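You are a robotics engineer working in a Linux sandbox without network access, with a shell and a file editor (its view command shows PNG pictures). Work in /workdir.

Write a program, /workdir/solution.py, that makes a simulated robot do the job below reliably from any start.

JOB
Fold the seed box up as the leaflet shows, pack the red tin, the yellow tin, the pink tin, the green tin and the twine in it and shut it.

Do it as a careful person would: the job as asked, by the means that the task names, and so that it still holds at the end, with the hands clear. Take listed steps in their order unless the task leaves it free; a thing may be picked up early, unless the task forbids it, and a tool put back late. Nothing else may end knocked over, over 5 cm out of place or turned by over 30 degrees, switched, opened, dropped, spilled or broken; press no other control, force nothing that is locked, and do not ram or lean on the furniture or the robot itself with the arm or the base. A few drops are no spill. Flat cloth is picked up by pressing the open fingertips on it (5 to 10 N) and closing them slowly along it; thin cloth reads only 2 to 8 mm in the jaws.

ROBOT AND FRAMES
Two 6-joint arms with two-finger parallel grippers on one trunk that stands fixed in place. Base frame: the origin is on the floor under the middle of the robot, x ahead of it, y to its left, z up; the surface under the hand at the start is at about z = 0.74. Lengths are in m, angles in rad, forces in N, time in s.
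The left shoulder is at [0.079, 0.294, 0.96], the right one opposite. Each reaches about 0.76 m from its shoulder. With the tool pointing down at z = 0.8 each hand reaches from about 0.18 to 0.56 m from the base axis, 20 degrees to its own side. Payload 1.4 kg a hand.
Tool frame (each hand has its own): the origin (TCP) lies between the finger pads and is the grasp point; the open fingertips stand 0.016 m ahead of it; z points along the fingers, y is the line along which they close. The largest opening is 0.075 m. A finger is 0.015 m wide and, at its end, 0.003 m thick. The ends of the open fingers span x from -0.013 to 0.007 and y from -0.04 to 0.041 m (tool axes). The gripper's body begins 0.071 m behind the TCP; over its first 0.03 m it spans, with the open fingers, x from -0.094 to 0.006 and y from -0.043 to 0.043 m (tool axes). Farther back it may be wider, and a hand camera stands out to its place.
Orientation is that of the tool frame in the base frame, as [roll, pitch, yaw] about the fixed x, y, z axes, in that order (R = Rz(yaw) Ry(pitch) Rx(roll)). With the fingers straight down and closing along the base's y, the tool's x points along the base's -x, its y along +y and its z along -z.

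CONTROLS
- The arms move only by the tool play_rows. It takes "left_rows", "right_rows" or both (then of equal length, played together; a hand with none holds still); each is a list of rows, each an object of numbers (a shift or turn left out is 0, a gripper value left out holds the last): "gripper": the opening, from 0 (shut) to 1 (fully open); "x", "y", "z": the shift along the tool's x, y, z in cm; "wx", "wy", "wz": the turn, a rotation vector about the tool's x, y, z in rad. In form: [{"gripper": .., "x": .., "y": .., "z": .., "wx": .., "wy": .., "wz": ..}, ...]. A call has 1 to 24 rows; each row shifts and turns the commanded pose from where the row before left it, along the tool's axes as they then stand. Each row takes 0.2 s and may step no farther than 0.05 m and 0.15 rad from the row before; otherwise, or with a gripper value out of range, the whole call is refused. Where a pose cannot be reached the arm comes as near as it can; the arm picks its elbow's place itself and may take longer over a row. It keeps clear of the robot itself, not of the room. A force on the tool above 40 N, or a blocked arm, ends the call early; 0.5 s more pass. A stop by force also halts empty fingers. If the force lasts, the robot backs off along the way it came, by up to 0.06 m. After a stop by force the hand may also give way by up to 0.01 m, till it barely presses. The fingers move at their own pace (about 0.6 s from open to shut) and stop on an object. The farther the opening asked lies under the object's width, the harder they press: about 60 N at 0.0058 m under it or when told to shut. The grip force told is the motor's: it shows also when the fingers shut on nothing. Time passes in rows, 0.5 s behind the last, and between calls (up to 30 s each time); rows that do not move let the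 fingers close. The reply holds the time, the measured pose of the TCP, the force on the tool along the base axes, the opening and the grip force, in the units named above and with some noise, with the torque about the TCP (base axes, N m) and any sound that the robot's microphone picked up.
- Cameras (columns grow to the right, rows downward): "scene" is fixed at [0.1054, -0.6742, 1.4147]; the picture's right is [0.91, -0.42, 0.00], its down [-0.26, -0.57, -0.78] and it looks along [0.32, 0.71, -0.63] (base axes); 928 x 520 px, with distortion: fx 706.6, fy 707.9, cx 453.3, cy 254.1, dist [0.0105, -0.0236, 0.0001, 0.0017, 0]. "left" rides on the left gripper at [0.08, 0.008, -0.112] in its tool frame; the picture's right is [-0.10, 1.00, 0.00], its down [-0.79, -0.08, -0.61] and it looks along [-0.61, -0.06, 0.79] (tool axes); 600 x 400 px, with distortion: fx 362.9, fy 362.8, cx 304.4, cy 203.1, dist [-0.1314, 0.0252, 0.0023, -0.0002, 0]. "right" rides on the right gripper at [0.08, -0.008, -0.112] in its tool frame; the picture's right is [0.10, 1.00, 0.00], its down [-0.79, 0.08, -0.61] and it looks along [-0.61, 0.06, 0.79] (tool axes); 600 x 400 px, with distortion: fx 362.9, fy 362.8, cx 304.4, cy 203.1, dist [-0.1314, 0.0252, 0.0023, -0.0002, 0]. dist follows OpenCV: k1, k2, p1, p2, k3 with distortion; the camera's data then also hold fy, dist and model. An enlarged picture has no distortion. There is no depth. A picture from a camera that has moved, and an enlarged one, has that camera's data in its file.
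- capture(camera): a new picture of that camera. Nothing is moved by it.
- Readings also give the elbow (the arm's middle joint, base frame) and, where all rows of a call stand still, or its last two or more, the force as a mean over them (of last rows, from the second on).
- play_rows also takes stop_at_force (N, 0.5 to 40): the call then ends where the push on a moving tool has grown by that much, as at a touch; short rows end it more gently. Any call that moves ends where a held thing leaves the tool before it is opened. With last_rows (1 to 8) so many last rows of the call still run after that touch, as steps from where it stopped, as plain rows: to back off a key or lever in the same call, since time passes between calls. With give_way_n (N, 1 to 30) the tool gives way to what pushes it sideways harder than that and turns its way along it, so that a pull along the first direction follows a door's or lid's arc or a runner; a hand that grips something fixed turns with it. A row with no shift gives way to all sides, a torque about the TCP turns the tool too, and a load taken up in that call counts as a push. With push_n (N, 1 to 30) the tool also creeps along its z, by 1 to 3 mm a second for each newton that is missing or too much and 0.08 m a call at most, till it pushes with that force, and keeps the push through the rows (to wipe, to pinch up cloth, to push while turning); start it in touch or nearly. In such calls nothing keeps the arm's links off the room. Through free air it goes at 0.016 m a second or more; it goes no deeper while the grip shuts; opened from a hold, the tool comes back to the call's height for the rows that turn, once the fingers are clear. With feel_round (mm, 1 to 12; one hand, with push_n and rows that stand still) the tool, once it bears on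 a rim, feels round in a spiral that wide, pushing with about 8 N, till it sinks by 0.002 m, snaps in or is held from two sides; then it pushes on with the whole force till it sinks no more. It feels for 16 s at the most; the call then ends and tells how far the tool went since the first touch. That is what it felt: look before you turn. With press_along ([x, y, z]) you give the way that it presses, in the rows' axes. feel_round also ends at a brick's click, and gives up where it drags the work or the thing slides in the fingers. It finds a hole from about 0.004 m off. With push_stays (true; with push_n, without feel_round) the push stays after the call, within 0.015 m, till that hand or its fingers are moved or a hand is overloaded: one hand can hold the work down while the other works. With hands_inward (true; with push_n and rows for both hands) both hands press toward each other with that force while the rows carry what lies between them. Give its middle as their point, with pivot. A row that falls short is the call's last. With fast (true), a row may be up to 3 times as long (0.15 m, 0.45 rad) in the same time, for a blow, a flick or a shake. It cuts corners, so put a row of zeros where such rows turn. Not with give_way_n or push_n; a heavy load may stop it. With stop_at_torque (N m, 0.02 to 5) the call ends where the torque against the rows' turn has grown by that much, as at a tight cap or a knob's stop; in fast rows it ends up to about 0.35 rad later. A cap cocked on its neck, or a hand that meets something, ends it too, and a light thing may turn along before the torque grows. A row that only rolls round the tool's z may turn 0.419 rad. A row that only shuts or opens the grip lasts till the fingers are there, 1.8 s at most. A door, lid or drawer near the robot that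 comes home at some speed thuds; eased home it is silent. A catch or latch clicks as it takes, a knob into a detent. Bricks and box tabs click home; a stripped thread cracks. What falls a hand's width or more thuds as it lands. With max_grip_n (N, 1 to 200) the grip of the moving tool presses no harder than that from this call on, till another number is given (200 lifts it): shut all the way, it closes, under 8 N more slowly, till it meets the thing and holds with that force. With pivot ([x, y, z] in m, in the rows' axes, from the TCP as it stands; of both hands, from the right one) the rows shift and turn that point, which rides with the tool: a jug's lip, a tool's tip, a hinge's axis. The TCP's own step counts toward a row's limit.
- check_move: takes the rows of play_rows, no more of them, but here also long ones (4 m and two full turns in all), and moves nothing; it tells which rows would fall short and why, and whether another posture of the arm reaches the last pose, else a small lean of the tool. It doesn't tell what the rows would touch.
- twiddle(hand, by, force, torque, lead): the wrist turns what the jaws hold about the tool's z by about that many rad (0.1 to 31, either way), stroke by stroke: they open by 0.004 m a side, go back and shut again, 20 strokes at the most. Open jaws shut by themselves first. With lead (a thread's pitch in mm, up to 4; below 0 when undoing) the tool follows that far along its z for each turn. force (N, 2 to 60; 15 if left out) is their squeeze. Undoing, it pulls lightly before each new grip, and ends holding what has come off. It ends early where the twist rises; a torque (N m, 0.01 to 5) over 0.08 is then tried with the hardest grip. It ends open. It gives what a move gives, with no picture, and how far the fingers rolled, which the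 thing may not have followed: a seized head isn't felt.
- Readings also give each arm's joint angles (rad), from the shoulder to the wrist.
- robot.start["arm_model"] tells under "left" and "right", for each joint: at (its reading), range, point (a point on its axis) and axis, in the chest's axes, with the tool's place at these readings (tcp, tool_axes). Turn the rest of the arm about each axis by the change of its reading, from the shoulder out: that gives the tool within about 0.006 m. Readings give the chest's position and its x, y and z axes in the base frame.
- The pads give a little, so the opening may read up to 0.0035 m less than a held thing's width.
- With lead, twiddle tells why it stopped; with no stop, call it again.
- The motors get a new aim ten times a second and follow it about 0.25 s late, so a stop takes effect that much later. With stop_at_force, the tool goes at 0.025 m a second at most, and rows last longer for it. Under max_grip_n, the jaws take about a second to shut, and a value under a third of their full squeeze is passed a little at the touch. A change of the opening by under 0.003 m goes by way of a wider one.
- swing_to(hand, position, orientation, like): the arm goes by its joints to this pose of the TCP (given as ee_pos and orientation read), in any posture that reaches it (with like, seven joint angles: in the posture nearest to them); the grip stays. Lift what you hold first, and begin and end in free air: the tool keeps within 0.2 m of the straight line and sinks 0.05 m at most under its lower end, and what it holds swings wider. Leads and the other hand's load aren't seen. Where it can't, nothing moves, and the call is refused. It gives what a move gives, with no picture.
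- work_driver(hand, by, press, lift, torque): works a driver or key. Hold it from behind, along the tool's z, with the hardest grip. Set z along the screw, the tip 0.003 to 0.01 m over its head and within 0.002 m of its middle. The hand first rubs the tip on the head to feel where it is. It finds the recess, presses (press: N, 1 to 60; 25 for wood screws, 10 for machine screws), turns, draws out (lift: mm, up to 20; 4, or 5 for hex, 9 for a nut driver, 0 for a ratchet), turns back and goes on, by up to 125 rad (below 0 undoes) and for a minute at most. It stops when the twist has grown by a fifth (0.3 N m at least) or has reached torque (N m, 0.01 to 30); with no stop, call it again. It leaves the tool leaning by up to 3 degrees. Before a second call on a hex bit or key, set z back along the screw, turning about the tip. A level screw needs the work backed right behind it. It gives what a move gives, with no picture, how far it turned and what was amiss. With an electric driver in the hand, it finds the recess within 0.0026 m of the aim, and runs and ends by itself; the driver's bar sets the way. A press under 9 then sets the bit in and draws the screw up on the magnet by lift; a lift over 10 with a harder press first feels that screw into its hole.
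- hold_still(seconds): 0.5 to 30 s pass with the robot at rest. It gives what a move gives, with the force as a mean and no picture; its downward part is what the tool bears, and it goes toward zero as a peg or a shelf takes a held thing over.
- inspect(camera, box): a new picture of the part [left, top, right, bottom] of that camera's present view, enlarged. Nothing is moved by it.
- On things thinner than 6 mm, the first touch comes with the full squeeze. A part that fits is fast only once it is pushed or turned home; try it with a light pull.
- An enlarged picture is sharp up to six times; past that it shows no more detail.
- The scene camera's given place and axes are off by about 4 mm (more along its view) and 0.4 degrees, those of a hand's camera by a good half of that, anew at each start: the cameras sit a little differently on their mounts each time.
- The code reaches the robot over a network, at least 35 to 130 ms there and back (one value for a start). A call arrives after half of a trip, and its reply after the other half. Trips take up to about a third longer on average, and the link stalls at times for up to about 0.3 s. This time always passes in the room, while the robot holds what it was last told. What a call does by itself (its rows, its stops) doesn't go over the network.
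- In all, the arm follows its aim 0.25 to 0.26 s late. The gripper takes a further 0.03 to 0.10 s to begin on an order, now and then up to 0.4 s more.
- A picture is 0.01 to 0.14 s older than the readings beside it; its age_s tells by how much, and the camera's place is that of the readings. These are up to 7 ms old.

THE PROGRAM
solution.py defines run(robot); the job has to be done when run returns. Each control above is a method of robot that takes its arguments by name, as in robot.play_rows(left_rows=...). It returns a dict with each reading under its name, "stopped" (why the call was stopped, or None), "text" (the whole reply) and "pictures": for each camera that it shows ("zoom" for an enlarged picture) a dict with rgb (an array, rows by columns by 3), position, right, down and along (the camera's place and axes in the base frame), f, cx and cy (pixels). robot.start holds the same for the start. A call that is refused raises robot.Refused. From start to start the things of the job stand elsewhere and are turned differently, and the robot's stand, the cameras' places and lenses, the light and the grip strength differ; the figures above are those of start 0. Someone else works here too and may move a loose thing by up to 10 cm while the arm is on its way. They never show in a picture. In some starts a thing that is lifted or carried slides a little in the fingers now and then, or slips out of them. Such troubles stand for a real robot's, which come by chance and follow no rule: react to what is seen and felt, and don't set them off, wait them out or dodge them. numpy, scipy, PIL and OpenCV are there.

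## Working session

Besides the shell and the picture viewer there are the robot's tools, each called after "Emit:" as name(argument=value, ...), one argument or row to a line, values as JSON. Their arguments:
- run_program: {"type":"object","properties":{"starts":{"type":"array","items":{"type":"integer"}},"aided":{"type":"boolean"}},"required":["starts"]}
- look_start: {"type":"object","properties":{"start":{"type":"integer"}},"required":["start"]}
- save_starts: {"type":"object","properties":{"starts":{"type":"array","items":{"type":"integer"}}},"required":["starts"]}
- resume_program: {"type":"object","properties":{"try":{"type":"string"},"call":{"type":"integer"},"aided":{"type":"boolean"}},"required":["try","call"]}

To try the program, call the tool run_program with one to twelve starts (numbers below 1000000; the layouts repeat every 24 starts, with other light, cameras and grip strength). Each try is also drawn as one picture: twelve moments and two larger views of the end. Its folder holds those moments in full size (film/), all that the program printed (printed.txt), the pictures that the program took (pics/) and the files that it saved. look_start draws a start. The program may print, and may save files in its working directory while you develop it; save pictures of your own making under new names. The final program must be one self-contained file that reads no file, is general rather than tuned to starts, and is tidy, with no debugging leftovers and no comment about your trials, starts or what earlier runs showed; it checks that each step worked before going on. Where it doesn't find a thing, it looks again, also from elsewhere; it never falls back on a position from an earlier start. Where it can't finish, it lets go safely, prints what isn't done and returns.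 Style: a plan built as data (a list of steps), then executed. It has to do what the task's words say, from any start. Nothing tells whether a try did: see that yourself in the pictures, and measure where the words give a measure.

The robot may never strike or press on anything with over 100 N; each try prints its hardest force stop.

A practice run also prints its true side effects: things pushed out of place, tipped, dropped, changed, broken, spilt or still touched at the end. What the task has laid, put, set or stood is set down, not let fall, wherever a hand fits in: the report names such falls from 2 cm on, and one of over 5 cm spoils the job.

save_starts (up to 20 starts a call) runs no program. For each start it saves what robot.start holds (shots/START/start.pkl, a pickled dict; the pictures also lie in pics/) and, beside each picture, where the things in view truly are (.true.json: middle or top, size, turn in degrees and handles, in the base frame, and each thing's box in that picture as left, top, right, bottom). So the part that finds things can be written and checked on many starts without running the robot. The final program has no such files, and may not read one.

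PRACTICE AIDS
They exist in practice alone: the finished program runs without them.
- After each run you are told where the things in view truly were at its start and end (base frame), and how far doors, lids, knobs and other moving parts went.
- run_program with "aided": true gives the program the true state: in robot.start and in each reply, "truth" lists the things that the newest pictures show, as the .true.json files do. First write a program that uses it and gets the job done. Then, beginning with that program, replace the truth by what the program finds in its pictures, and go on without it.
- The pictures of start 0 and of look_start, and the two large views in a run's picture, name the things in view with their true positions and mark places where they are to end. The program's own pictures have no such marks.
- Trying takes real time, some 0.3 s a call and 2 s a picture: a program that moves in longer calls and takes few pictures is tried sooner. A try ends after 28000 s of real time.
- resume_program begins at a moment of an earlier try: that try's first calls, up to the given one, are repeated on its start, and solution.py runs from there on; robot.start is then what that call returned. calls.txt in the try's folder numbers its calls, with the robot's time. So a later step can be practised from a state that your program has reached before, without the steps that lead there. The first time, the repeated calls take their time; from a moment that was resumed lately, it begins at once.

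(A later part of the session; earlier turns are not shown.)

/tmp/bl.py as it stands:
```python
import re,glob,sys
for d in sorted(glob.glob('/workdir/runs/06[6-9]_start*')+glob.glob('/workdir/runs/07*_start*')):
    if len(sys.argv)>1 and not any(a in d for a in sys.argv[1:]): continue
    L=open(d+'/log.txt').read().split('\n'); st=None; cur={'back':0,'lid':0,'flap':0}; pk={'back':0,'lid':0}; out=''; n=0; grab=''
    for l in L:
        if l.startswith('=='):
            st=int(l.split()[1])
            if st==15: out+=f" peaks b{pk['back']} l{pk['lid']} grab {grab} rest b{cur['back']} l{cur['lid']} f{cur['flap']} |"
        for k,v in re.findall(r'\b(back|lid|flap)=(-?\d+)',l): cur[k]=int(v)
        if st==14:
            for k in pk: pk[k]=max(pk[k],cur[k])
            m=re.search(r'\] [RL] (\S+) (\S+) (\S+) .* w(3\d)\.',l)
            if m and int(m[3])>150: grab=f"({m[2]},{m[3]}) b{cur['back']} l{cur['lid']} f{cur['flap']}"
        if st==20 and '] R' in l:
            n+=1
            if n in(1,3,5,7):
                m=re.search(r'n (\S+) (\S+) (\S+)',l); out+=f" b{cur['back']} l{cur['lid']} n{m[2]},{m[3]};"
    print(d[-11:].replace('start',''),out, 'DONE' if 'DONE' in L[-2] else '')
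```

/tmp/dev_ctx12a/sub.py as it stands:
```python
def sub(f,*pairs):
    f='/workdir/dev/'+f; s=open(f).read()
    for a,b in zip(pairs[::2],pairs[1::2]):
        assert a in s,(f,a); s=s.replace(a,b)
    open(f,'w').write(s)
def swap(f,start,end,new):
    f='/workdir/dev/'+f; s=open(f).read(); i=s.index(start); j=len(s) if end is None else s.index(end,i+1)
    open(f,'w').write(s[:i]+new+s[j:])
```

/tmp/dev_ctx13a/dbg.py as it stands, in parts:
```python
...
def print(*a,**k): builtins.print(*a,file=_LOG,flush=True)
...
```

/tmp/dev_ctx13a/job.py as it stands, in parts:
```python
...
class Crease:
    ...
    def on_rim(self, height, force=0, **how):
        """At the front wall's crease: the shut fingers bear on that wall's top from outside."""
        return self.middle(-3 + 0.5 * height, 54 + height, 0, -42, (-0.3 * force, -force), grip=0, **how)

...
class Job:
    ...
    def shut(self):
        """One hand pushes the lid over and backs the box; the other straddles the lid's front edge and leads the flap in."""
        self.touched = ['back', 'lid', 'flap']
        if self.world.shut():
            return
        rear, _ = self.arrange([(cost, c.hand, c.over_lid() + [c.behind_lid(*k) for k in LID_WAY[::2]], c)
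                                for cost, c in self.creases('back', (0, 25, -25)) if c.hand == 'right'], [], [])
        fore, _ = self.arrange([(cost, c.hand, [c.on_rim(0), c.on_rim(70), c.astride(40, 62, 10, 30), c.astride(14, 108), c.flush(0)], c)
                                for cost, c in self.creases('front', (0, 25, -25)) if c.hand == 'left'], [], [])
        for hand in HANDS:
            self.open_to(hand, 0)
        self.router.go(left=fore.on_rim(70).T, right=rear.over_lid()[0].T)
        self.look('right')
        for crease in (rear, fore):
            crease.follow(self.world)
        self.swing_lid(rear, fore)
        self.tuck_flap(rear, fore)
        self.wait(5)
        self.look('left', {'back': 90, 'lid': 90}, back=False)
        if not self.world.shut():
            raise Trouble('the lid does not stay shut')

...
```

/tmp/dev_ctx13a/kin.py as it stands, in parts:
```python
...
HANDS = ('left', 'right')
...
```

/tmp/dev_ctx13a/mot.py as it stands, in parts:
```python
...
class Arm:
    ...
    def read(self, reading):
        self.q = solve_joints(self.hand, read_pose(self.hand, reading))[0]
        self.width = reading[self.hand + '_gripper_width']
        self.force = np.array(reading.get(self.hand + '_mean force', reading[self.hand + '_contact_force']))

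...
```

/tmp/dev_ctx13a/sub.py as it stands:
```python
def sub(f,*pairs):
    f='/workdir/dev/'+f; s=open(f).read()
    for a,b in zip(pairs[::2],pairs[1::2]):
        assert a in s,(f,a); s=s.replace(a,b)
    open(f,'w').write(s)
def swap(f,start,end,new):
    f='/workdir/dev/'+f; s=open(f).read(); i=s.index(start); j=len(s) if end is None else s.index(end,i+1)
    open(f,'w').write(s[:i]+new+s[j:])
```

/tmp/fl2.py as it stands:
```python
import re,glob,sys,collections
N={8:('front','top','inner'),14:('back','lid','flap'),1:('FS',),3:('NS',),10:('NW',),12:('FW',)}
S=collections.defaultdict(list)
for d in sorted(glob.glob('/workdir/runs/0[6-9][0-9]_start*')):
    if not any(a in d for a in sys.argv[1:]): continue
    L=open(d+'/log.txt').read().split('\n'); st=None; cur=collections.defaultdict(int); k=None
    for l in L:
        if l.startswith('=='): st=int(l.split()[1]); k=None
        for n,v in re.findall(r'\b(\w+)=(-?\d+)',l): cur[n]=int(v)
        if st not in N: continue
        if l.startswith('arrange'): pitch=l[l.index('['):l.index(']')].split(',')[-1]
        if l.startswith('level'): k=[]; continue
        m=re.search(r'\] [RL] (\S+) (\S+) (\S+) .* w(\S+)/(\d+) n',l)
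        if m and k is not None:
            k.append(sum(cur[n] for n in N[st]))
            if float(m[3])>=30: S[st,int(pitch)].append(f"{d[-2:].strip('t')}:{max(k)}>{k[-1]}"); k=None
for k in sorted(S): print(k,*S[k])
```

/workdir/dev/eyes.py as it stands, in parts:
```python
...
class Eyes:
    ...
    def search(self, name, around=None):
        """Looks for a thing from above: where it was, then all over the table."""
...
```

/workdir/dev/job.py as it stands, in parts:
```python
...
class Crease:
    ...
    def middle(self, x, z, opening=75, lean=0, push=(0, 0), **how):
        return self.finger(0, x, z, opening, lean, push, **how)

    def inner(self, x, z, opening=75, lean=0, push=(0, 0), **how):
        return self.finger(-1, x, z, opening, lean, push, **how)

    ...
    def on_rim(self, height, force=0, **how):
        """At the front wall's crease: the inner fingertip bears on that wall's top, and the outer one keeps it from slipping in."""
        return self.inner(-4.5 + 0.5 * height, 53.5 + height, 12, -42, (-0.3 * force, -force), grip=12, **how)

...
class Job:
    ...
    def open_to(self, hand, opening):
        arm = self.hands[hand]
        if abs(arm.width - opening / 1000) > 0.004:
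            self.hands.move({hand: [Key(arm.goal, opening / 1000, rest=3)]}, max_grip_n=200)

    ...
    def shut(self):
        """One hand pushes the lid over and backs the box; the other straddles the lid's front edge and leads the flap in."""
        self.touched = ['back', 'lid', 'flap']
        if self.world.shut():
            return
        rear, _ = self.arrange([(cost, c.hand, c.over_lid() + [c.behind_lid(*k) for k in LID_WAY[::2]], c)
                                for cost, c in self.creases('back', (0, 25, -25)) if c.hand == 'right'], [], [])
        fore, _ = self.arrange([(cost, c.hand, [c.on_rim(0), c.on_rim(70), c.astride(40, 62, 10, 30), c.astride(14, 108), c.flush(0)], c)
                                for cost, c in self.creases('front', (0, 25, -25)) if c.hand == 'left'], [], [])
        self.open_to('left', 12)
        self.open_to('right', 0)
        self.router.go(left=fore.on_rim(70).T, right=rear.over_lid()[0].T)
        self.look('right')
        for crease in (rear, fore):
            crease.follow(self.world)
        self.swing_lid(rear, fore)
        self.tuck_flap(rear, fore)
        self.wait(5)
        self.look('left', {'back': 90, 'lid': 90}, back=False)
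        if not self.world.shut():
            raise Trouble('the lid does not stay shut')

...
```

```bash
cd /workdir; W=170 dev/sm 066 25 27 28 31 33 35; python3 /tmp/bl.py 066; python3 /tmp/fl2.py 066
```

```text
## 25: 0:96 1:132 2:26 3:80 4:44 5:45 6:49 7:48 8:105 9:58 10:89 11:1 12:86 13:1 14:126 15:32 
   (16) [<2098 in pack>, <2081 in carry>, <2046 in set_down>] left  (row 3: the arm would meet the robot's body; short by 0.01 m and 0.0 rad) | yellow [305 272 790]
16:59 17:29 18:50 19:29 20:112 DONE
## 27: 0:106 
   (1) [<1794 in side>, <1705 in raise_panel>, <1522 in look>] the box has shifted | 
1:191 2:25 
   (3) [<1794 in side>, <1694 in raise_panel>, <1684 in get_at>] the hands cannot get at the box where it lies | 

   (3) [<1794 in side>, <1694 in raise_panel>, <1684 in get_at>] the hands cannot get at the box where it lies | 

   (3) [<1794 in side>, <1694 in raise_panel>, <1684 in get_at>] the hands cannot get at the box where it lies | 

   (3) [<1794 in side>, <1694 in raise_panel>, <1684 in get_at>] the hands cannot get at the box where it lies | 
3:176 
   (4) [<1810 in ear>, <1584 in arrange>] the hands cannot get at the box where it lies | box 381 140 11
4:89 5:49 6:48 7:48 8:116 9:61 
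   (10) [<1943 in wing>, <1703 in raise_panel>, <1617 in lift_edge>] stopped in row 2 (right hand): the force on the tool passed its limit at 40 N (the readings are from 
10:141 11:25 12:144 13:26 14:171 
   (15) [<2098 in pack>, <2060 in carry>] the red tin has shifted | 
15:55 
   (16) [<2098 in pack>, <2060 in carry>] the yellow tin has shifted | 
16:48 
   (17) [<2098 in pack>, <2060 in carry>] the pink tin has shifted | 
17:52 
   (18) [<2098 in pack>, <2060 in carry>] the green tin has shifted | 
18:43 19:25 20:132 DONE
## 28: 0:99 1:84 2:26 3:85 4:43 5:53 6:49 7:47 8:108 9:51 10:79 11:2 
   (12) [<1943 in wing>, <1703 in raise_panel>, <1629 in lift_edge>] stopped in row 4 (right hand): the arm was blocked (hand on something outside) | box 375 254 0 FW=14
12:104 13:1 14:123 15:32 16:26 17:30 18:28 19:29 20:115 DONE
## 31: 0:104 
   (1) [<1794 in side>, <1705 in raise_panel>, <1522 in look>] the box has shifted | 
1:143 2:24 3:85 4:48 5:50 6:50 7:42 8:176 9:60 10:93 11:23 12:76 13:2 14:136 15:35 16:30 17:39 18:27 19:29 
   (20) [<2117 in shut>, <2137 in swing_lid>, <1525 in move>] stopped in row 7 (left hand): the held thing left the tool | box 383 90 1 lid=48 red [435 115 753] yellow [3
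20:201 DONE
## 33: 0:106 1:80 2:33 3:79 4:53 5:47 6:50 7:48 8:107 9:69 10:86 11:26 12:160 13:31 14:135 
   (15) [<2098 in pack>, <2060 in carry>] the red tin has shifted | 

   (15) [<2098 in pack>, <2060 in carry>] the red tin has shifted | 
15:88 16:32 17:29 18:53 19:30 
   (20) [<2117 in shut>, <2137 in swing_lid>, <1525 in move>] stopped in row 6 (left hand): the held thing left the tool | box 401 241 1 lid=52 FFE=90 red [455 257 753] y
20:239 DONE
## 35: 0:101 1:82 2:28 3:83 4:46 5:46 6:54 7:46 8:111 9:55 10:89 11:27 12:77 13:1 14:169 15:34 16:35 17:37 18:32 19:31 
   (20) [<2117 in shut>, <2137 in swing_lid>, <1525 in move>] stopped in row 3 (left hand): the held thing left the tool | box 372 105 1 tilt 37 top=88 front=89 back=34 p

   (20) [<2117 in shut>, <2137 in swing_lid>, <1525 in move>] stopped in row 8 (left hand): the held thing left the tool | box 391 131 6 tilt 18 back=53 red [446 185 801]

   (20) [<2117 in shut>, <2139 in swing_lid>, <1522 in look>] the box does not look as expected | box 398 206 1 tilt 14 back=58

   (20) [<1736 in recover>, <1522 in look>, <1237 in look>] the box does not look as expected | back=45

   (20) [<1736 in recover>, <1522 in look>, <1237 in look>] the box does not look as expected | 

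   (20) [<1736 in recover>, <1522 in look>, <1237 in look>] the box does not look as expected | 
GIVEN UP
066_25  peaks b39 l50 grab (-202,170) b16 l50 f3 rest b6 l15 f65 | b6 l47 n1,-0; b40 l42 n1,-0; b53 l38 n2,-0; b83 l36 n1,0; DONE
066_27  peaks b55 l26 grab (-198,173) b34 l26 f19 rest b13 l9 f63 | b13 l22 n2,-1; b56 l16 n3,-2; b63 l14 n4,-2; b90 l14 n4,-1; DONE
066_28  peaks b46 l42 grab (-204,174) b22 l42 f3 rest b6 l17 f64 | b6 l44 n2,-0; b40 l40 n2,-0; b52 l37 n4,-1; b81 l35 n3,-1; DONE
066_31  peaks b41 l48 grab (-209,167) b18 l44 f4 rest b6 l16 f65 | b6 l47 n1,-0; b37 l40 n2,-1; b48 l36 n4,-1; b83 l33 n2,-1; DONE
066_33  peaks b44 l47 grab (-209,174) b19 l44 f3 rest b7 l15 f64 | b7 l45 n2,-0; b39 l41 n2,-1; b49 l38 n4,-1; b82 l34 n3,-1; DONE
066_35  peaks b57 l19 grab (-207,168) b37 l19 f24 rest b14 l5 f64 | b38 l9 n0,1; b25 l7 n0,1; b25 l7 n-1,1; b26 l5 n0,1; 
(1, 0) 25:7>0 25:8>8 27:27>7 28:31>12 31:24>7 33:23>8 35:24>8
(3, 0) 25:28>9 28:31>11 31:34>14 33:25>8 35:20>7
(3, 15) 27:31>10
(8, 15) 25:40>12 27:35>9 28:40>10 31:6>-1 31:38>12 33:8>0 35:37>11
(10, -15) 27:9>7 31:13>13 35:38>16
(10, 30) 25:31>12 28:37>16 33:35>11
(12, -30) 27:8>0 27:8>4 31:35>13
(12, 0) 35:7>7
(12, 30) 25:8>8 28:78>78 33:5>0 33:9>7
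(14, 0) 27:33>11 35:36>13
```

View /workdir/runs/066_start35/film.png

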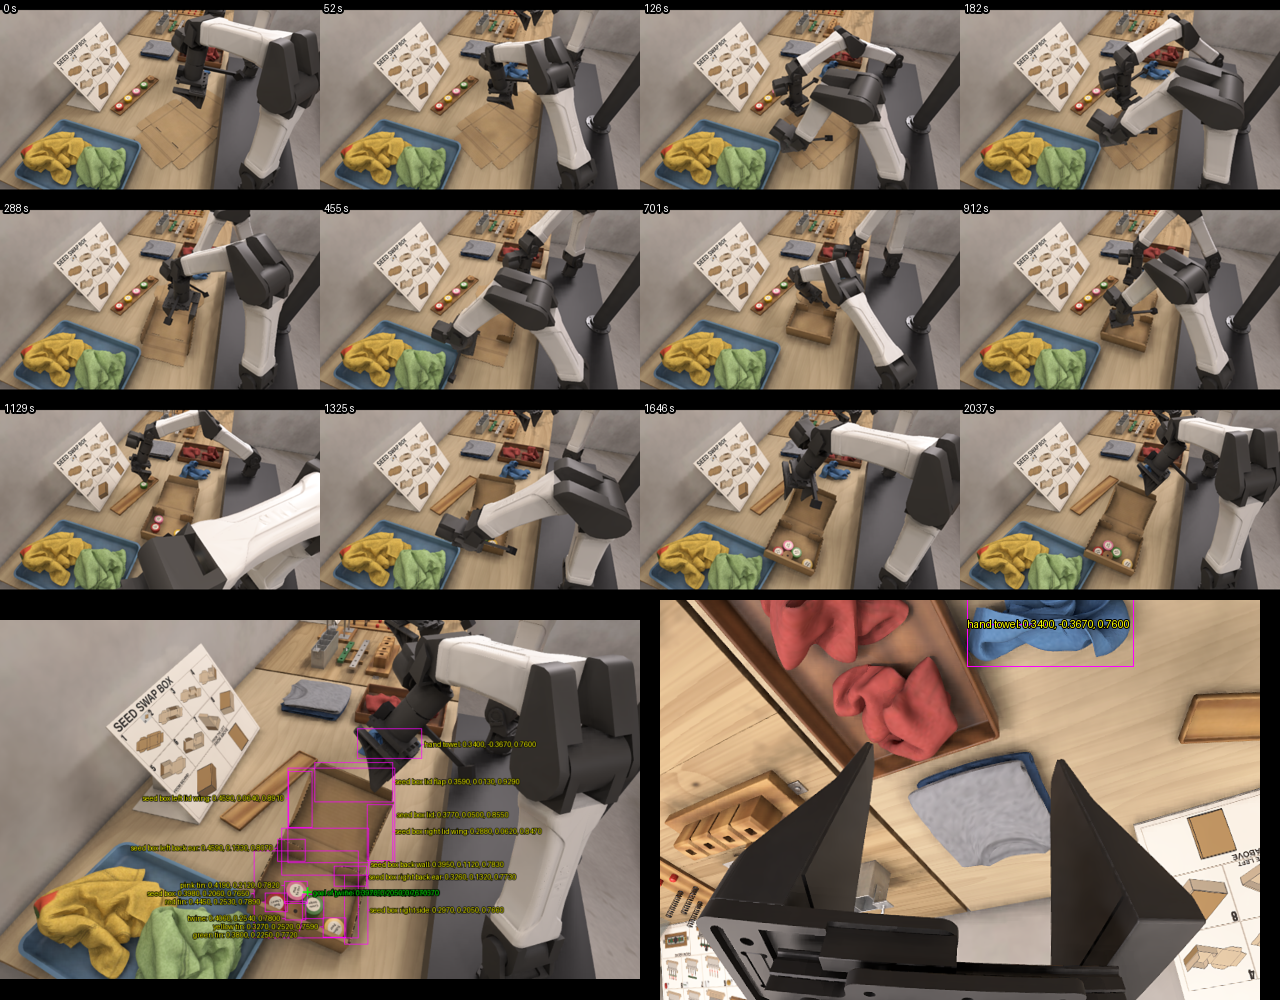

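```bash
cd /workdir; F="== 20" N=32 A=1 dev/lg 066 35; F="== 20" N=22 A=1 dev/lg 066 31 | cut -c1-150;  F="== 20" N=9 A=1 dev/lg 066 25 27 28 33| grep " L \|##"| cut -c1-150
```

```text
## 35
== 20 lid over and flap tucked in
  view 0  share 0.81 score 74 lead 184 doubt 3.9 {}
  view 1  share 0.87 score 204 lead 489 doubt 1.8 {}
look v99 err -0 0 1 NBE:90/86 inner:96/90 | 
[1204] L 0 77 54 e 0 2 -5 w12.1/0 n -1 1 3 | 
[1208] L 0 72 51 e 0 0 -2 w12.3/3 n 0 -3 -11 | top=89
[1213] R -2 -111 169 e -2 -3 -3 w0.3/44 n 0 0 1 | box 374 89 3 tilt 26 lid=9 back=38 red [432 139 765] tilt 26 yellow [320 133 765] tilt 26 pink [437 101 783] tilt 26 green [321  95 783] tilt 26 twine
[1214] R 0 -122 133 e 0 1 -2 w30.4/0 n 0 0 1 | lid=7 back=27 NBE=88
[1216] R -1 -126 96 e -1 -1 -2 w50.2/0 n 0 0 1 | back=25
[1218] R -2 -122 69 e -2 2 -1 w52.1/0 n 0 -1 1 | box 374 89 3 tilt 25
[1219] R 0 -103 77 e 0 3 4 w56.2/0 n 0 -1 1 | 
[1220] R -2 -86 79 e -2 2 2 w56.2/0 n 0 -1 1 | back=26
RESUMED
[1223] R -1 -70 81 e -1 1 2 w56.0/0 n 0 0 1 | box 372 94 2 tilt 28 lid=5 red [431 144 765] tilt 28 yellow [319 139 766] tilt 28 pink [435 107 785] tilt 28 green [319 101 785] tilt 28 twine [371 142 76
[1224] R -1 -63 85 e -1 -3 -3 w62.0/0 n 0 1 1 | box 372 97 2 tilt 31 pink [435 109 788] tilt 31 green [318 104 788] tilt 31
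[1225] R 1 -49 95 e 1 -1 2 w67.9/0 n 0 2 -0 | box 372 102 3 tilt 38 inner=91 front=90 red [430 149 768] tilt 38 yellow [319 143 769] tilt 38 pink [435 116 794] tilt 38 green [318 110 794] tilt 38 twin
[1226] R 1 -41 96 e 1 -3 4 w75.1/0 n 0 5 -2 | box 372 106 3 tilt 40 red [431 152 769] tilt 40 yellow [319 147 769] tilt 40 pink [435 120 796] tilt 40 green [319 114 796] tilt 40 twine [370 151 769] ti
[1227] R 1 -37 97 e 1 -6 9 w75.0/0 n 0 10 -6 | box 373 108 3 tilt 40
[1228] R -9 -26 71 e -9 2 -12 w75.1/0 n 1 1 0 | box 369 108 1 tilt 40 back=33 yellow [318 150 769] tilt 40 green [316 118 796] tilt 40
[1229] R -7 -27 72 e -7 1 -11 w75.1/0 n 1 -1 3 | box 369 107 1 tilt 40
[1230] R -6 -31 71 e -6 -2 -12 w74.9/0 n 0 -2 2 | box 369 106 1 tilt 39 green [316 115 797] tilt 39
TROUBLE [<2117 in shut>, <2137 in swing_lid>, <1525 in move>] stopped in row 3 (left hand): the held thing left the tool; the commanded pose is now the measured one | box 372 105 1 tilt 37 top=88 fron
  view 0  share 0.86 score 160 lead 59 doubt 2.5 {'back': 15, 'lid': 6, 'flap': 62}
  view 1  share 0.90 score 335 lead 44 doubt 1.7 {'back': 16, 'lid': 5, 'flap': 63}
look v101 err 1 1 -1 | box 373 90 2 back=16 red [432 138 753] yellow [321 135 753] pink [437  96 753] green [319  93 753] twine [372 138 754]
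place [375.  80.] 0.0 room 48 gain 0.5
  view 0  share 0.88 score 117 lead 185 doubt 3.7 {}
  view 1  share 0.89 score 232 lead 232 doubt 1.8 {}
look v103 err -1 -1 -1 inner:96/92 | 
[1286] L -2 78 57 e -2 3 -3 w12.4/0 n 0 -1 0 | 
[1291] L -5 71 44 e -5 -1 -8 w15.4/28 n -1 0 -7 | box 373 89 2 tilt 2 lid=4
[1295] R -2 -114 169 e -2 -6 -3 w0.2/44 n 0 1 0 | box 374 89 2 tilt 4 lid=14 pink [437  96 757] tilt 4 green [320  92 757] tilt 4
## 31
== 20 lid over and flap tucked in
  view 0  share 0.73 score 38 lead 38 doubt 3.2 {}
  view 1  share 0.83 score 187 lead 187 doubt 1.7 {}
look v107 err -1 1 1 inner:97/91 | 
[1292] L -1 75 58 e -1 0 -2 w12.3/0 n 0 1 1 | 
[1296] L -3 71 44 e -3 -1 -8 w15.3/29 n -1 0 -7 | box 383 77 -1 tilt 1
[1301] R -1 -111 172 e -1 -2 -1 w0.0/46 n 0 1 -0 | box 383 77 -1 tilt 3 lid=47 red [436  97 756] yellow [329  93 756] pink [329  48 759] green [433  4
[1303] R -3 -122 136 e -3 1 1 w30.4/0 n 0 1 -1 | lid=44
[1304] R -2 -127 97 e -2 -1 -0 w50.0/0 n 0 2 -1 | box 383 77 -1 tilt 4 lid=40 back=37
[1306] R -2 -124 68 e -2 -1 -2 w51.7/0 n 0 2 -1 | box 383 77 -1 tilt 3 lid=36
[1308] R -2 -110 71 e -2 -4 -2 w55.7/0 n 1 4 -1 | box 383 77 0 tilt 3 back=48
[1309] R -2 -87 78 e -2 1 1 w55.6/0 n 0 3 -1 | back=69 lid=35
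[1310] R -2 -69 80 e -2 1 0 w55.9/0 n 0 2 -1 | back=83 lid=33
[1311] R -1 -60 84 e -1 -1 -4 w61.7/0 n 0 2 -0 | back=88 lid=32
[1312] R -2 -48 91 e -2 0 -3 w67.6/0 n 0 2 -0 | box 384 77 0 tilt 4 back=90 lid=36
[1313] R -1 -38 93 e -1 0 1 w74.8/0 n 0 2 -1 | lid=44
[1314] R -1 -31 90 e -1 0 3 w74.8/0 n 0 3 -1 | lid=52
[1315] R -1 -28 87 e -1 0 3 w74.8/0 n 0 4 -2 | lid=58
[1316] R -1 -27 86 e -1 1 3 w74.8/0 n 0 3 -2 | 
[1317] R -1 -28 84 e -1 0 1 w74.9/0 n 0 1 -4 | 
TROUBLE [<2117 in shut>, <2137 in swing_lid>, <1525 in move>] stopped in row 7 (left hand): the held thing left the tool; the commanded pose is now th
  view 0  share 0.91 score 139 lead 40 doubt 2.3 {'back': 28, 'lid': 19, 'flap': 64}
## 25
[1204] L -4 75 58 e -4 0 -1 w12.0/0 n 1 0 0 | 
[1207] L -2 74 51 e -2 2 -2 w11.8/2 n 0 -4 -12 | front=90
## 27
[1661] L -28 77 59 e -3 2 -0 w12.5/0 n 1 -1 -1 | 
[1665] L -24 74 47 e 1 2 -5 w12.9/2 n 0 -3 -10 | 
## 28
[1118] L -30 78 62 e -5 2 3 w11.5/0 n 1 -2 -2 | 
[1122] L -25 73 51 e 0 1 -2 w12.2/3 n 0 -4 -11 | front=90 NFE=91
## 33
[1379] L -2 76 58 e -2 0 -1 w11.5/0 n 0 0 0 | 
[1381] L -1 75 54 e -1 3 1 w11.0/0 n 0 -5 -13 | box 402 236 1
```

```bash
cd /workdir; cat > /tmp/pn.py <<'EOF'
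import re,glob,sys
for d in sorted(glob.glob('/workdir/runs/0[6-9][0-9]_start*')):
    if not any(a in d for a in sys.argv[1:]): continue
    s=open(d+'/log.txt').read()
    if 'lid over' not in s: continue
    L=s.split('lid over')[1].split('\n'); out=''; n=0; tl=[]; t=0; bx=[]
    for l in L:
        m=re.search(r'box (\d+) (-?\d+) (-?\d+)( tilt (\d+))?',l)
        if m: t=int(m[5] or 0); bx.append(int(m[2]))
        if '] L' in l:
            n+=1
            if n==2: out=l[l.index('L')+2:l.index('|')]
            if n==3: break
        if '] R' in l: tl.append(t)
        if 'TROUBLE' in l: break
    print(d[-11:].replace('start',''),out,'tilt',*tl,'y',bx[:1],bx[-1:])
EOF
python3 /tmp/pn.py 062 063 064 066
```

```text
/062_0 -1 75 49 e -1 1 -4 w0.0/46 n 0 -3 -11  tilt 0 0 0 0 0 0 0 0 0 0 0 y [144] [144]
/062_1 -26 76 51 e -1 3 -2 w0.1/43 n 0 -4 -12  tilt 0 0 0 0 0 0 0 0 0 0 0 y [246] [246]
062_10 -3 74 51 e -3 1 -2 w0.0/34 n 1 -4 -11  tilt 0 0 0 0 0 0 0 0 0 0 0 y [134] [139]
062_11 -1 73 51 e -1 0 -2 w0.0/44 n 0 -3 -11  tilt 0 0 0 0 0 0 0 0 0 0 0 y [89] [133]
/062_2 1 74 51 e 1 1 -2 w0.2/46 n 0 -3 -11  tilt 0 0 0 0 0 0 0 0 0 0 0 y [117] [117]
/062_3 -1 74 51 e -1 1 -2 w0.1/39 n 0 -4 -11  tilt 0 0 0 0 0 0 0 0 0 0 0 y [45] [45]
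/062_4 1 75 54 e 1 2 1 w0.0/42 n 0 -4 -13  tilt 0 0 0 0 0 0 0 0 0 0 0 y [240] [254]
/062_5 0 73 51 e 0 0 -2 w0.0/38 n 0 -3 -11  tilt 0 0 0 0 0 0 0 0 0 0 0 y [93] [93]
/062_6 5 77 50 e 5 4 -3 w0.0/43 n -1 -4 -11  tilt 0 0 0 0 0 0 0 0 0 0 0 y [] []
/062_7 0 75 51 e 0 2 -2 w0.0/46 n 0 -4 -11  tilt 0 0 0 0 0 0 0 0 0 0 0 y [84] [84]
/062_8 -26 74 50 e -1 1 -3 w0.1/36 n 0 -3 -11  tilt 0 0 0 0 0 0 0 0 0 0 0 y [97] [97]
063_24 0 77 51 e 0 4 -2 w0.0/43 n 0 -5 -12  tilt 0 0 0 0 0 0 0 0 0 0 0 0 0 0 y [140] [140]
063_26 0 76 51 e 0 3 -2 w0.2/40 n 0 -5 -12  tilt 0 0 0 0 0 0 0 1 4 3 0 0 0 0 y [77] [78]
063_28 -22 76 51 e 3 3 -2 w0.1/43 n 0 -4 -12  tilt 0 0 0 0 0 0 0 0 0 0 0 0 0 0 y [242] [253]
063_29 0 74 51 e 0 1 -2 w0.0/42 n 0 -4 -11  tilt 0 0 0 0 0 0 0 1 3 2 0 0 0 0 y [83] [84]
063_30 -25 74 52 e 0 1 -1 w0.2/43 n 0 -4 -12  tilt 0 0 0 0 0 0 0 0 0 0 0 0 0 0 y [156] [156]
063_32 -25 74 51 e 0 1 -2 w0.2/36 n 0 -3 -11  tilt 0 0 0 0 0 0 0 1 6 7 3 0 0 0 y [92] [92]
063_33 -1 77 48 e -1 4 -5 w0.0/38 n 0 -4 -11  tilt 0 0 0 0 0 0 0 0 0 0 0 0 0 0 y [235] [235]
063_34 0 74 51 e 0 1 -2 w0.0/39 n 0 -3 -11  tilt 0 0 0 0 0 0 0 0 0 0 0 0 0 0 y [136] [136]
063_35 -1 73 52 e -1 0 -1 w0.0/45 n 0 -3 -12  tilt 0 0 0 0 0 0 0 0 1 1 0 0 0 0 y [81] [82]
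064_25 3 75 51 e 3 2 -2 w0.0/43 n 0 -4 -11  tilt 0 0 0 0 0 0 0 0 0 0 0 0 0 0 y [255] [288]
064_27  tilt y [] []
064_28 0 74 51 e 0 1 -2 w0.2/41 n 0 -3 -11  tilt 0 0 0 0 0 0 0 0 0 0 0 0 0 0 y [238] [239]
064_31 -3 74 52 e -3 1 -1 w0.0/46 n 1 -4 -12  tilt 0 0 0 0 0 0 0 0 0 0 0 0 0 0 y [82] [82]
064_35 2 73 52 e 2 0 -1 w0.2/30 n -1 -2 -11  tilt 0 0 0 0 0 0 0 2 4 3 0 0 0 0 y [87] [167]
066_25 -2 74 51 e -2 2 -2 w11.8/2 n 0 -4 -12  tilt 0 0 0 0 0 0 0 0 0 0 0 0 0 0 y [] []
066_27 -24 74 47 e 1 2 -5 w12.9/2 n 0 -3 -10  tilt 0 0 0 0 0 0 0 0 1 1 0 0 0 0 y [84] [84]
066_28 -25 73 51 e 0 1 -2 w12.2/3 n 0 -4 -11  tilt 0 0 0 0 0 0 0 0 0 0 0 0 0 0 y [] []
066_31 -3 71 44 e -3 -1 -8 w15.3/29 n -1 0 -7  tilt 3 3 4 3 3 3 3 3 4 4 4 4 4 4 y [77] [90]
066_33 -1 75 54 e -1 3 1 w11.0/0 n 0 -5 -13  tilt 0 0 0 0 0 0 0 0 0 0 0 0 0 0 y [236] [241]
066_35 0 72 51 e 0 0 -2 w12.3/3 n 0 -3 -11  tilt 26 26 26 25 25 25 28 31 38 40 40 40 40 39 y [89] [105]
```

```bash
cd /workdir; python3 - <<'EOF'
exec(open('/workdir/dev/sub.py').read())
sub('job.py','''        """At the front wall's crease: the inner fingertip bears on that wall's top, and the outer one keeps it from slipping in."""
        return self.inner(-4.5 + 0.5 * height, 53.5 + height, 12, -42, (-0.3 * force, -force), grip=12, **how)''',
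'''        """At the front wall's crease: the shut fingers bear on that wall's top from outside."""
        return self.middle(-2.5 + 0.5 * height, 54 + height, 0, -42, (-0.3 * force, -force), grip=0, **how)''',
'''        self.open_to('left', 12)
        self.open_to('right', 0)
''','''        for hand in HANDS:
            self.open_to(hand, 0)
''')
EOF
F="== 1 " N=42 A=1 dev/lg 066 27 | grep -v "view\|level" | cut -c1-140; grep -E "^(place|==|TROUBLE|arrange)" runs/066_start27/log.txt | cut -c1-130 | sed -n 4,50p
```

```text
## 27
== 1 far side up
arrange 0.0116 ['left', 25, 1, 0] [40, -100]
look v26 err -1 1 -0 | 
[124] R 41 -105 -1 e 1 -5 -3 w0.0/38 n 4 2 -18 | 
[128] L 157 26 -2 e 0 1 -0 w75.2/0 n 0 0 0 | 
[130] L 145 22 -3 e -3 -3 -2 w75.2/0 n -6 0 -4 | 
[132] L 106 23 -5 e -5 -2 -5 w75.1/0 n -6 1 -15 | 
[133] L 108 23 -5 e -4 -2 -5 w67.4/6 n -6 0 -15 | 
[134] L 76 23 -2 e -4 -2 -4 w64.9/13 n -6 0 -15 | FS=1
[135] L 76 24 -2 e -6 -1 -4 w65.0/13 n -5 0 -15 | FS=6
[138] L 79 24 -4 e -3 -1 -5 w52.5/5 n -5 0 -11 | box 304 -10 1 FS=27
[140] L 81 25 -5 e -1 0 -6 w46.6/10 n -6 0 -11 | box 303 -10 1 FS=25
[142] L 94 25 0 e 12 0 -1 w46.6/0 n -2 0 -5 | FS=9
[144] L 161 25 43 e 1 0 -2 w74.9/0 n 0 0 1 | FS=7
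look v28 err 1 1 0 | 
[156] L 155 26 -2 e -1 1 -0 w74.8/0 n 0 0 -0 | 
[158] L 145 23 -4 e -3 -2 -2 w74.9/0 n -6 0 -4 | 
[160] L 122 35 9 e -19 10 -9 w74.9/1 n -7 -1 2 | box 291 -16 8 FS=21
[161] L 122 33 21 e -10 8 -10 w74.9/0 n -5 -1 4 | box 290 -16 8 tilt 4 back=4 FS=26 FBE=3 NBE=4
[162] L 98 33 38 e -11 8 -6 w74.9/0 n -5 -1 1 | box 290 -16 8 back=0 FS=66 FBE=1 NBE=1
[163] L 73 31 35 e -10 6 -8 w74.9/0 n -4 0 -1 | FS=97
[164] L 72 30 27 e 11 5 -2 w74.9/0 n -4 -1 -1 | FS=99
[165] L 72 29 26 e 12 4 -0 w74.9/0 n -4 -1 -2 | 
[166] L 71 29 25 e 11 4 -1 w74.9/0 n -4 -1 -3 | 
[167] L 71 29 22 e 12 4 -2 w74.9/0 n -5 -1 -3 | FS=101
[168] L 70 29 22 e 12 4 -2 w74.9/0 n -5 -1 -4 | 
[169] L 69 29 19 e 11 4 -4 w74.9/0 n -5 -1 -5 | FS=105
[170] L 69 29 19 e 11 4 -4 w74.9/0 n -5 -1 -4 | 
[170] L 69 29 19 e 11 4 -5 w74.9/0 n -5 -1 -4 | 
[171] L 68 29 17 e 10 4 -6 w74.9/1 n -6 -1 -5 | FS=108
[172] L 66 29 16 e 8 4 -8 w74.9/0 n -6 -1 -5 | FS=115
[173] L 66 29 16 e 9 4 -7 w74.9/0 n -5 -1 -4 | 
[174] L 66 29 16 e 8 4 -7 w74.9/0 n -5 -1 -5 | 
[175] L 64 28 15 e 7 3 -8 w74.9/0 n -5 0 -5 | FS=120
[186] L 117 27 78 e 0 2 -7 w74.9/0 n -1 0 2 | FS=73
look v30 err 1 0 0 | 
TROUBLE [<1794 in side>, <1705 in raise_panel>, <1522 in look>] the box has shifted | 
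place [350.  60.] 0.0 room 10 gain 32.9
arrange 0.0075 ['left', 25, 1, 0] [10, -100]
== 2 slide the box to where its walls can be folded
place [350.  60.] 0.0 room 10 gain 2.1
== 3 near side up
TROUBLE [<1794 in side>, <1694 in raise_panel>, <1684 in get_at>] the hands cannot get at the box where it lies | 
place [350.  60.] 0.0 room 10 gain -0.0
TROUBLE [<1794 in side>, <1694 in raise_panel>, <1684 in get_at>] the hands cannot get at the box where it lies | 
place [350.  60.] 0.0 room 10 gain -0.1
TROUBLE [<1794 in side>, <1694 in raise_panel>, <1684 in get_at>] the hands cannot get at the box where it lies | 
place [350.  60.] 0.0 room 10 gain 0.1
TROUBLE [<1794 in side>, <1694 in raise_panel>, <1684 in get_at>] the hands cannot get at the box where it lies | 
place [385. 140.] 12.0 room 0 gain 7.0
arrange 0.0048 ['left', 25, -1, 15] [-10, -100]
== 4 far front ear in
TROUBLE [<1810 in ear>, <1584 in arrange>] the hands cannot get at the box where it lies | box 381 140 11
place [350.  60.] 0.0 room 10 gain 7.7
arrange 0.0107 ('left', -1, 0, 82) [-60, -250]
== 5 near front ear in
arrange 0.0182 ('left', -1, 0, 90) [60, -250]
== 6 far back ear in
arrange 0.015 ('right', 1, 0, 90) [-60, 160]
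== 7 near back ear in
arrange 0.0158 ('left', 1, 0, 90) [60, -250]
== 8 front wall up
arrange 0.0079 ['left', 0, 1, 15] [0, -50]
== 9 inner wall rolled over the ears
arrange 0.0127 ['left', -40, 1, 0] [0, -50]
== 10 near wing up
arrange -0.0024 ['right', -215, -1, -15] [20, -165]
TROUBLE [<1943 in wing>, <1703 in raise_panel>, <1617 in lift_edge>] stopped in row 2 (right hand): the force on the tool passed i
place [350.  60.] 0.0 room 10 gain 0.4
arrange -0.0005 ['right', -215, -1, -15] [20, -145]
== 11 slide the box to where its far wing can be folded
place [375.  50.] -6.0 room 16 gain 5.6
== 12 far wing up
arrange 0.0019 ['right', -230, 1, -30] [-20, -145]
== 13 slide the box to where its flap can be folded
place [375.  80.] 0.0 room 37 gain 13.4
== 14 lid flap up
arrange 0.0191 ['right', 0, -1, 0] [0, -50]
== 15 pack the red tin
TROUBLE [<2098 in pack>, <2060 in carry>] the red tin has shifted | 
place [375.  80.] 0.0 room 37 gain 0.3
== 16 pack the yellow tin
TROUBLE [<2098 in pack>, <2060 in carry>] the yellow tin has shifted | 
```

```bash
cd /workdir; F="== 11 " N=75 A=1 dev/lg 066 33 | grep -v "view\|level\|^\[.*| $" | cut -c1-170 | head -40;  F="== 15 " N=22 A=1 dev/lg 066 33 | grep -v "view\|level\|^\[.*| $" | cut -c1-170; grep -n "tin\b\|red \[" runs/066_start27/log.txt | head -12 | cut -c1-200
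```

```text
## 33
== 11 slide the box to where its far wing can be folded
place [375. 250.] 0.0 room 15 gain 4.0
look v68 err 3 -1 0 | box 382 243 -6
[773] L 95 0 28 e -2 0 -1 w2.6/29 n 0 0 0 | box 383 243 -6
[774] L 104 -13 29 e 0 0 -1 w2.2/29 n 0 0 0 | box 391 229 -5
look v70 err -0 -2 -0 | 
-- call 396 t 784 cpu 7
== 12 far wing up
arrange -0.0021 ['right', -230, -1, 30] [10, -145]
look v71 err 1 -8 -0 | 
[814] R 63 -230 -1 e 0 0 -2 w60.9/10 n -6 0 -15 | FW=1
[815] R 68 -230 -1 e -4 0 -2 w61.0/9 n -5 0 -13 | FW=5
[817] R 58 -228 -4 e -15 2 -6 w33.8/0 n -2 -1 -10 | FW=0
look v73 err -1 -6 0 | 
[838] R 107 -230 6 e -23 0 -10 w75.1/0 n -4 0 2 | box 394 230 -7
look v75 err 1 -4 -0 | 
[870] R 63 -230 -1 e -2 0 -3 w60.5/12 n -6 0 -14 | FW=1
[871] R 68 -229 -1 e -5 1 -2 w60.2/11 n -5 -1 -13 | FW=5
[873] R 65 -228 -3 e -8 2 -5 w41.7/0 n -4 -1 -9 | FW=9
[876] R 47 -229 -9 e -26 1 -11 w0.0/16 n -1 -1 -9 | NBE=89
[879] R 147 -229 40 e 1 1 -5 w74.4/0 n -1 -1 2 | FW=7
look v77 err 2 -5 0 FW:12/7 | 
[909] R 124 -230 13 e -3 0 -1 w75.1/2 n -6 0 2 | FW=27
[910] R 121 -230 21 e 2 0 -3 w75.1/2 n -6 0 3 | FW=38
[911] R 106 -230 33 e -3 0 3 w75.1/2 n -5 1 -0 | box 395 230 -7 FW=62
[912] R 91 -232 35 e -2 -2 2 w75.0/2 n -4 1 -2 | FW=85
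[913] R 84 -232 32 e 4 -2 1 w75.0/2 n -4 0 -3 | FW=94
[913] R 80 -232 29 e 6 -2 2 w75.0/1 n -4 0 -4 | FW=103
[914] R 76 -232 25 e 5 -2 -0 w74.9/1 n -4 0 -4 | FW=114
[915] R 72 -231 22 e 5 -1 1 w74.9/2 n -3 0 -5 | FW=125
[916] R 71 -231 21 e 7 -1 3 w74.6/2 n -2 0 -6 | FW=133
[917] R 69 -231 17 e 6 -1 2 w74.6/1 n -2 0 -6 | FW=140
[918] R 68 -231 14 e 7 -1 1 w74.4/0 n -2 0 -5 | FW=149
[918] R 67 -231 12 e 7 -1 1 w74.4/0 n -1 0 -5 | FW=156
[919] R 67 -230 10 e 6 0 1 w74.4/0 n -1 0 -4 | FW=162
[920] R 67 -231 7 e 7 -1 1 w74.3/0 n -1 0 -4 | FW=169
## 33
== 15 pack the red tin
carry red tin 6.8 left [-24.  36.] [27. 36.] [55. 20.]
good v90 red tin 0.33 [ 30. -17.] | box 390 248 -5
TROUBLE [<2098 in pack>, <2060 in carry>] the red tin has shifted | 
look v92 err -0 -0 0 | 
place [375. 270.] 0.0 room 17 gain 1.0
carry red tin 6.0 left [-39.  44.] [59. 44.] [55. 20.]
good v93 red tin 0.87 [ 3. -6.] | 
TROUBLE [<2098 in pack>, <2060 in carry>] the red tin has shifted | 
look v95 err 0 2 -0 | 
place [385. 260.] 6.0 room 9 gain 6.0
look v96 err -0 -2 0 | 
[1157] L 97 0 29 e -1 0 -1 w2.2/45 n 0 0 0 | box 389 248 -4
[1158] L 110 1 29 e 0 1 -1 w2.2/33 n 0 0 0 | box 402 237 1
124:[399] L 122 99 26 e -5 -3 -3 w2.1/32 n 1 1 1 | box 379 142 12 FS=88 FFE=7 red [ 600 -124  755] yellow [598 -58 755] pink [596   8 755] green [593  73 755] twine [591 140 756]
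491:== 15 pack the red tin
492:carry red tin 7.7 right [ 3. 12.] [38. 12.] [-55. -32.]
493:good v120 red tin None None | 
494:TROUBLE [<2098 in pack>, <2060 in carry>] the red tin has shifted | 
498:carry red tin 6.7 right [-28.  28.] [147.  28.] [-55.  20.]
499:good v123 red tin 0.81 [ 3. -2.] | 
504:[1451] R 225 -215 68 e 0 -1 -9 w40.7/36 n -1 0 2 | red [ 598 -125  802]
506:[1458] R -57 20 70 e -2 0 -5 w40.7/35 n 0 0 2 | red [325  96 800]
509:[1462] R -54 20 43 e 1 0 -0 w40.7/36 n 0 0 0 | red [322  97 772]
510:[1464] R -54 20 22 e 1 0 7 w40.7/36 n 0 1 -6 | red [322  98 753]
512:good v125 red tin 0.64 [-3.  4.] | 
```

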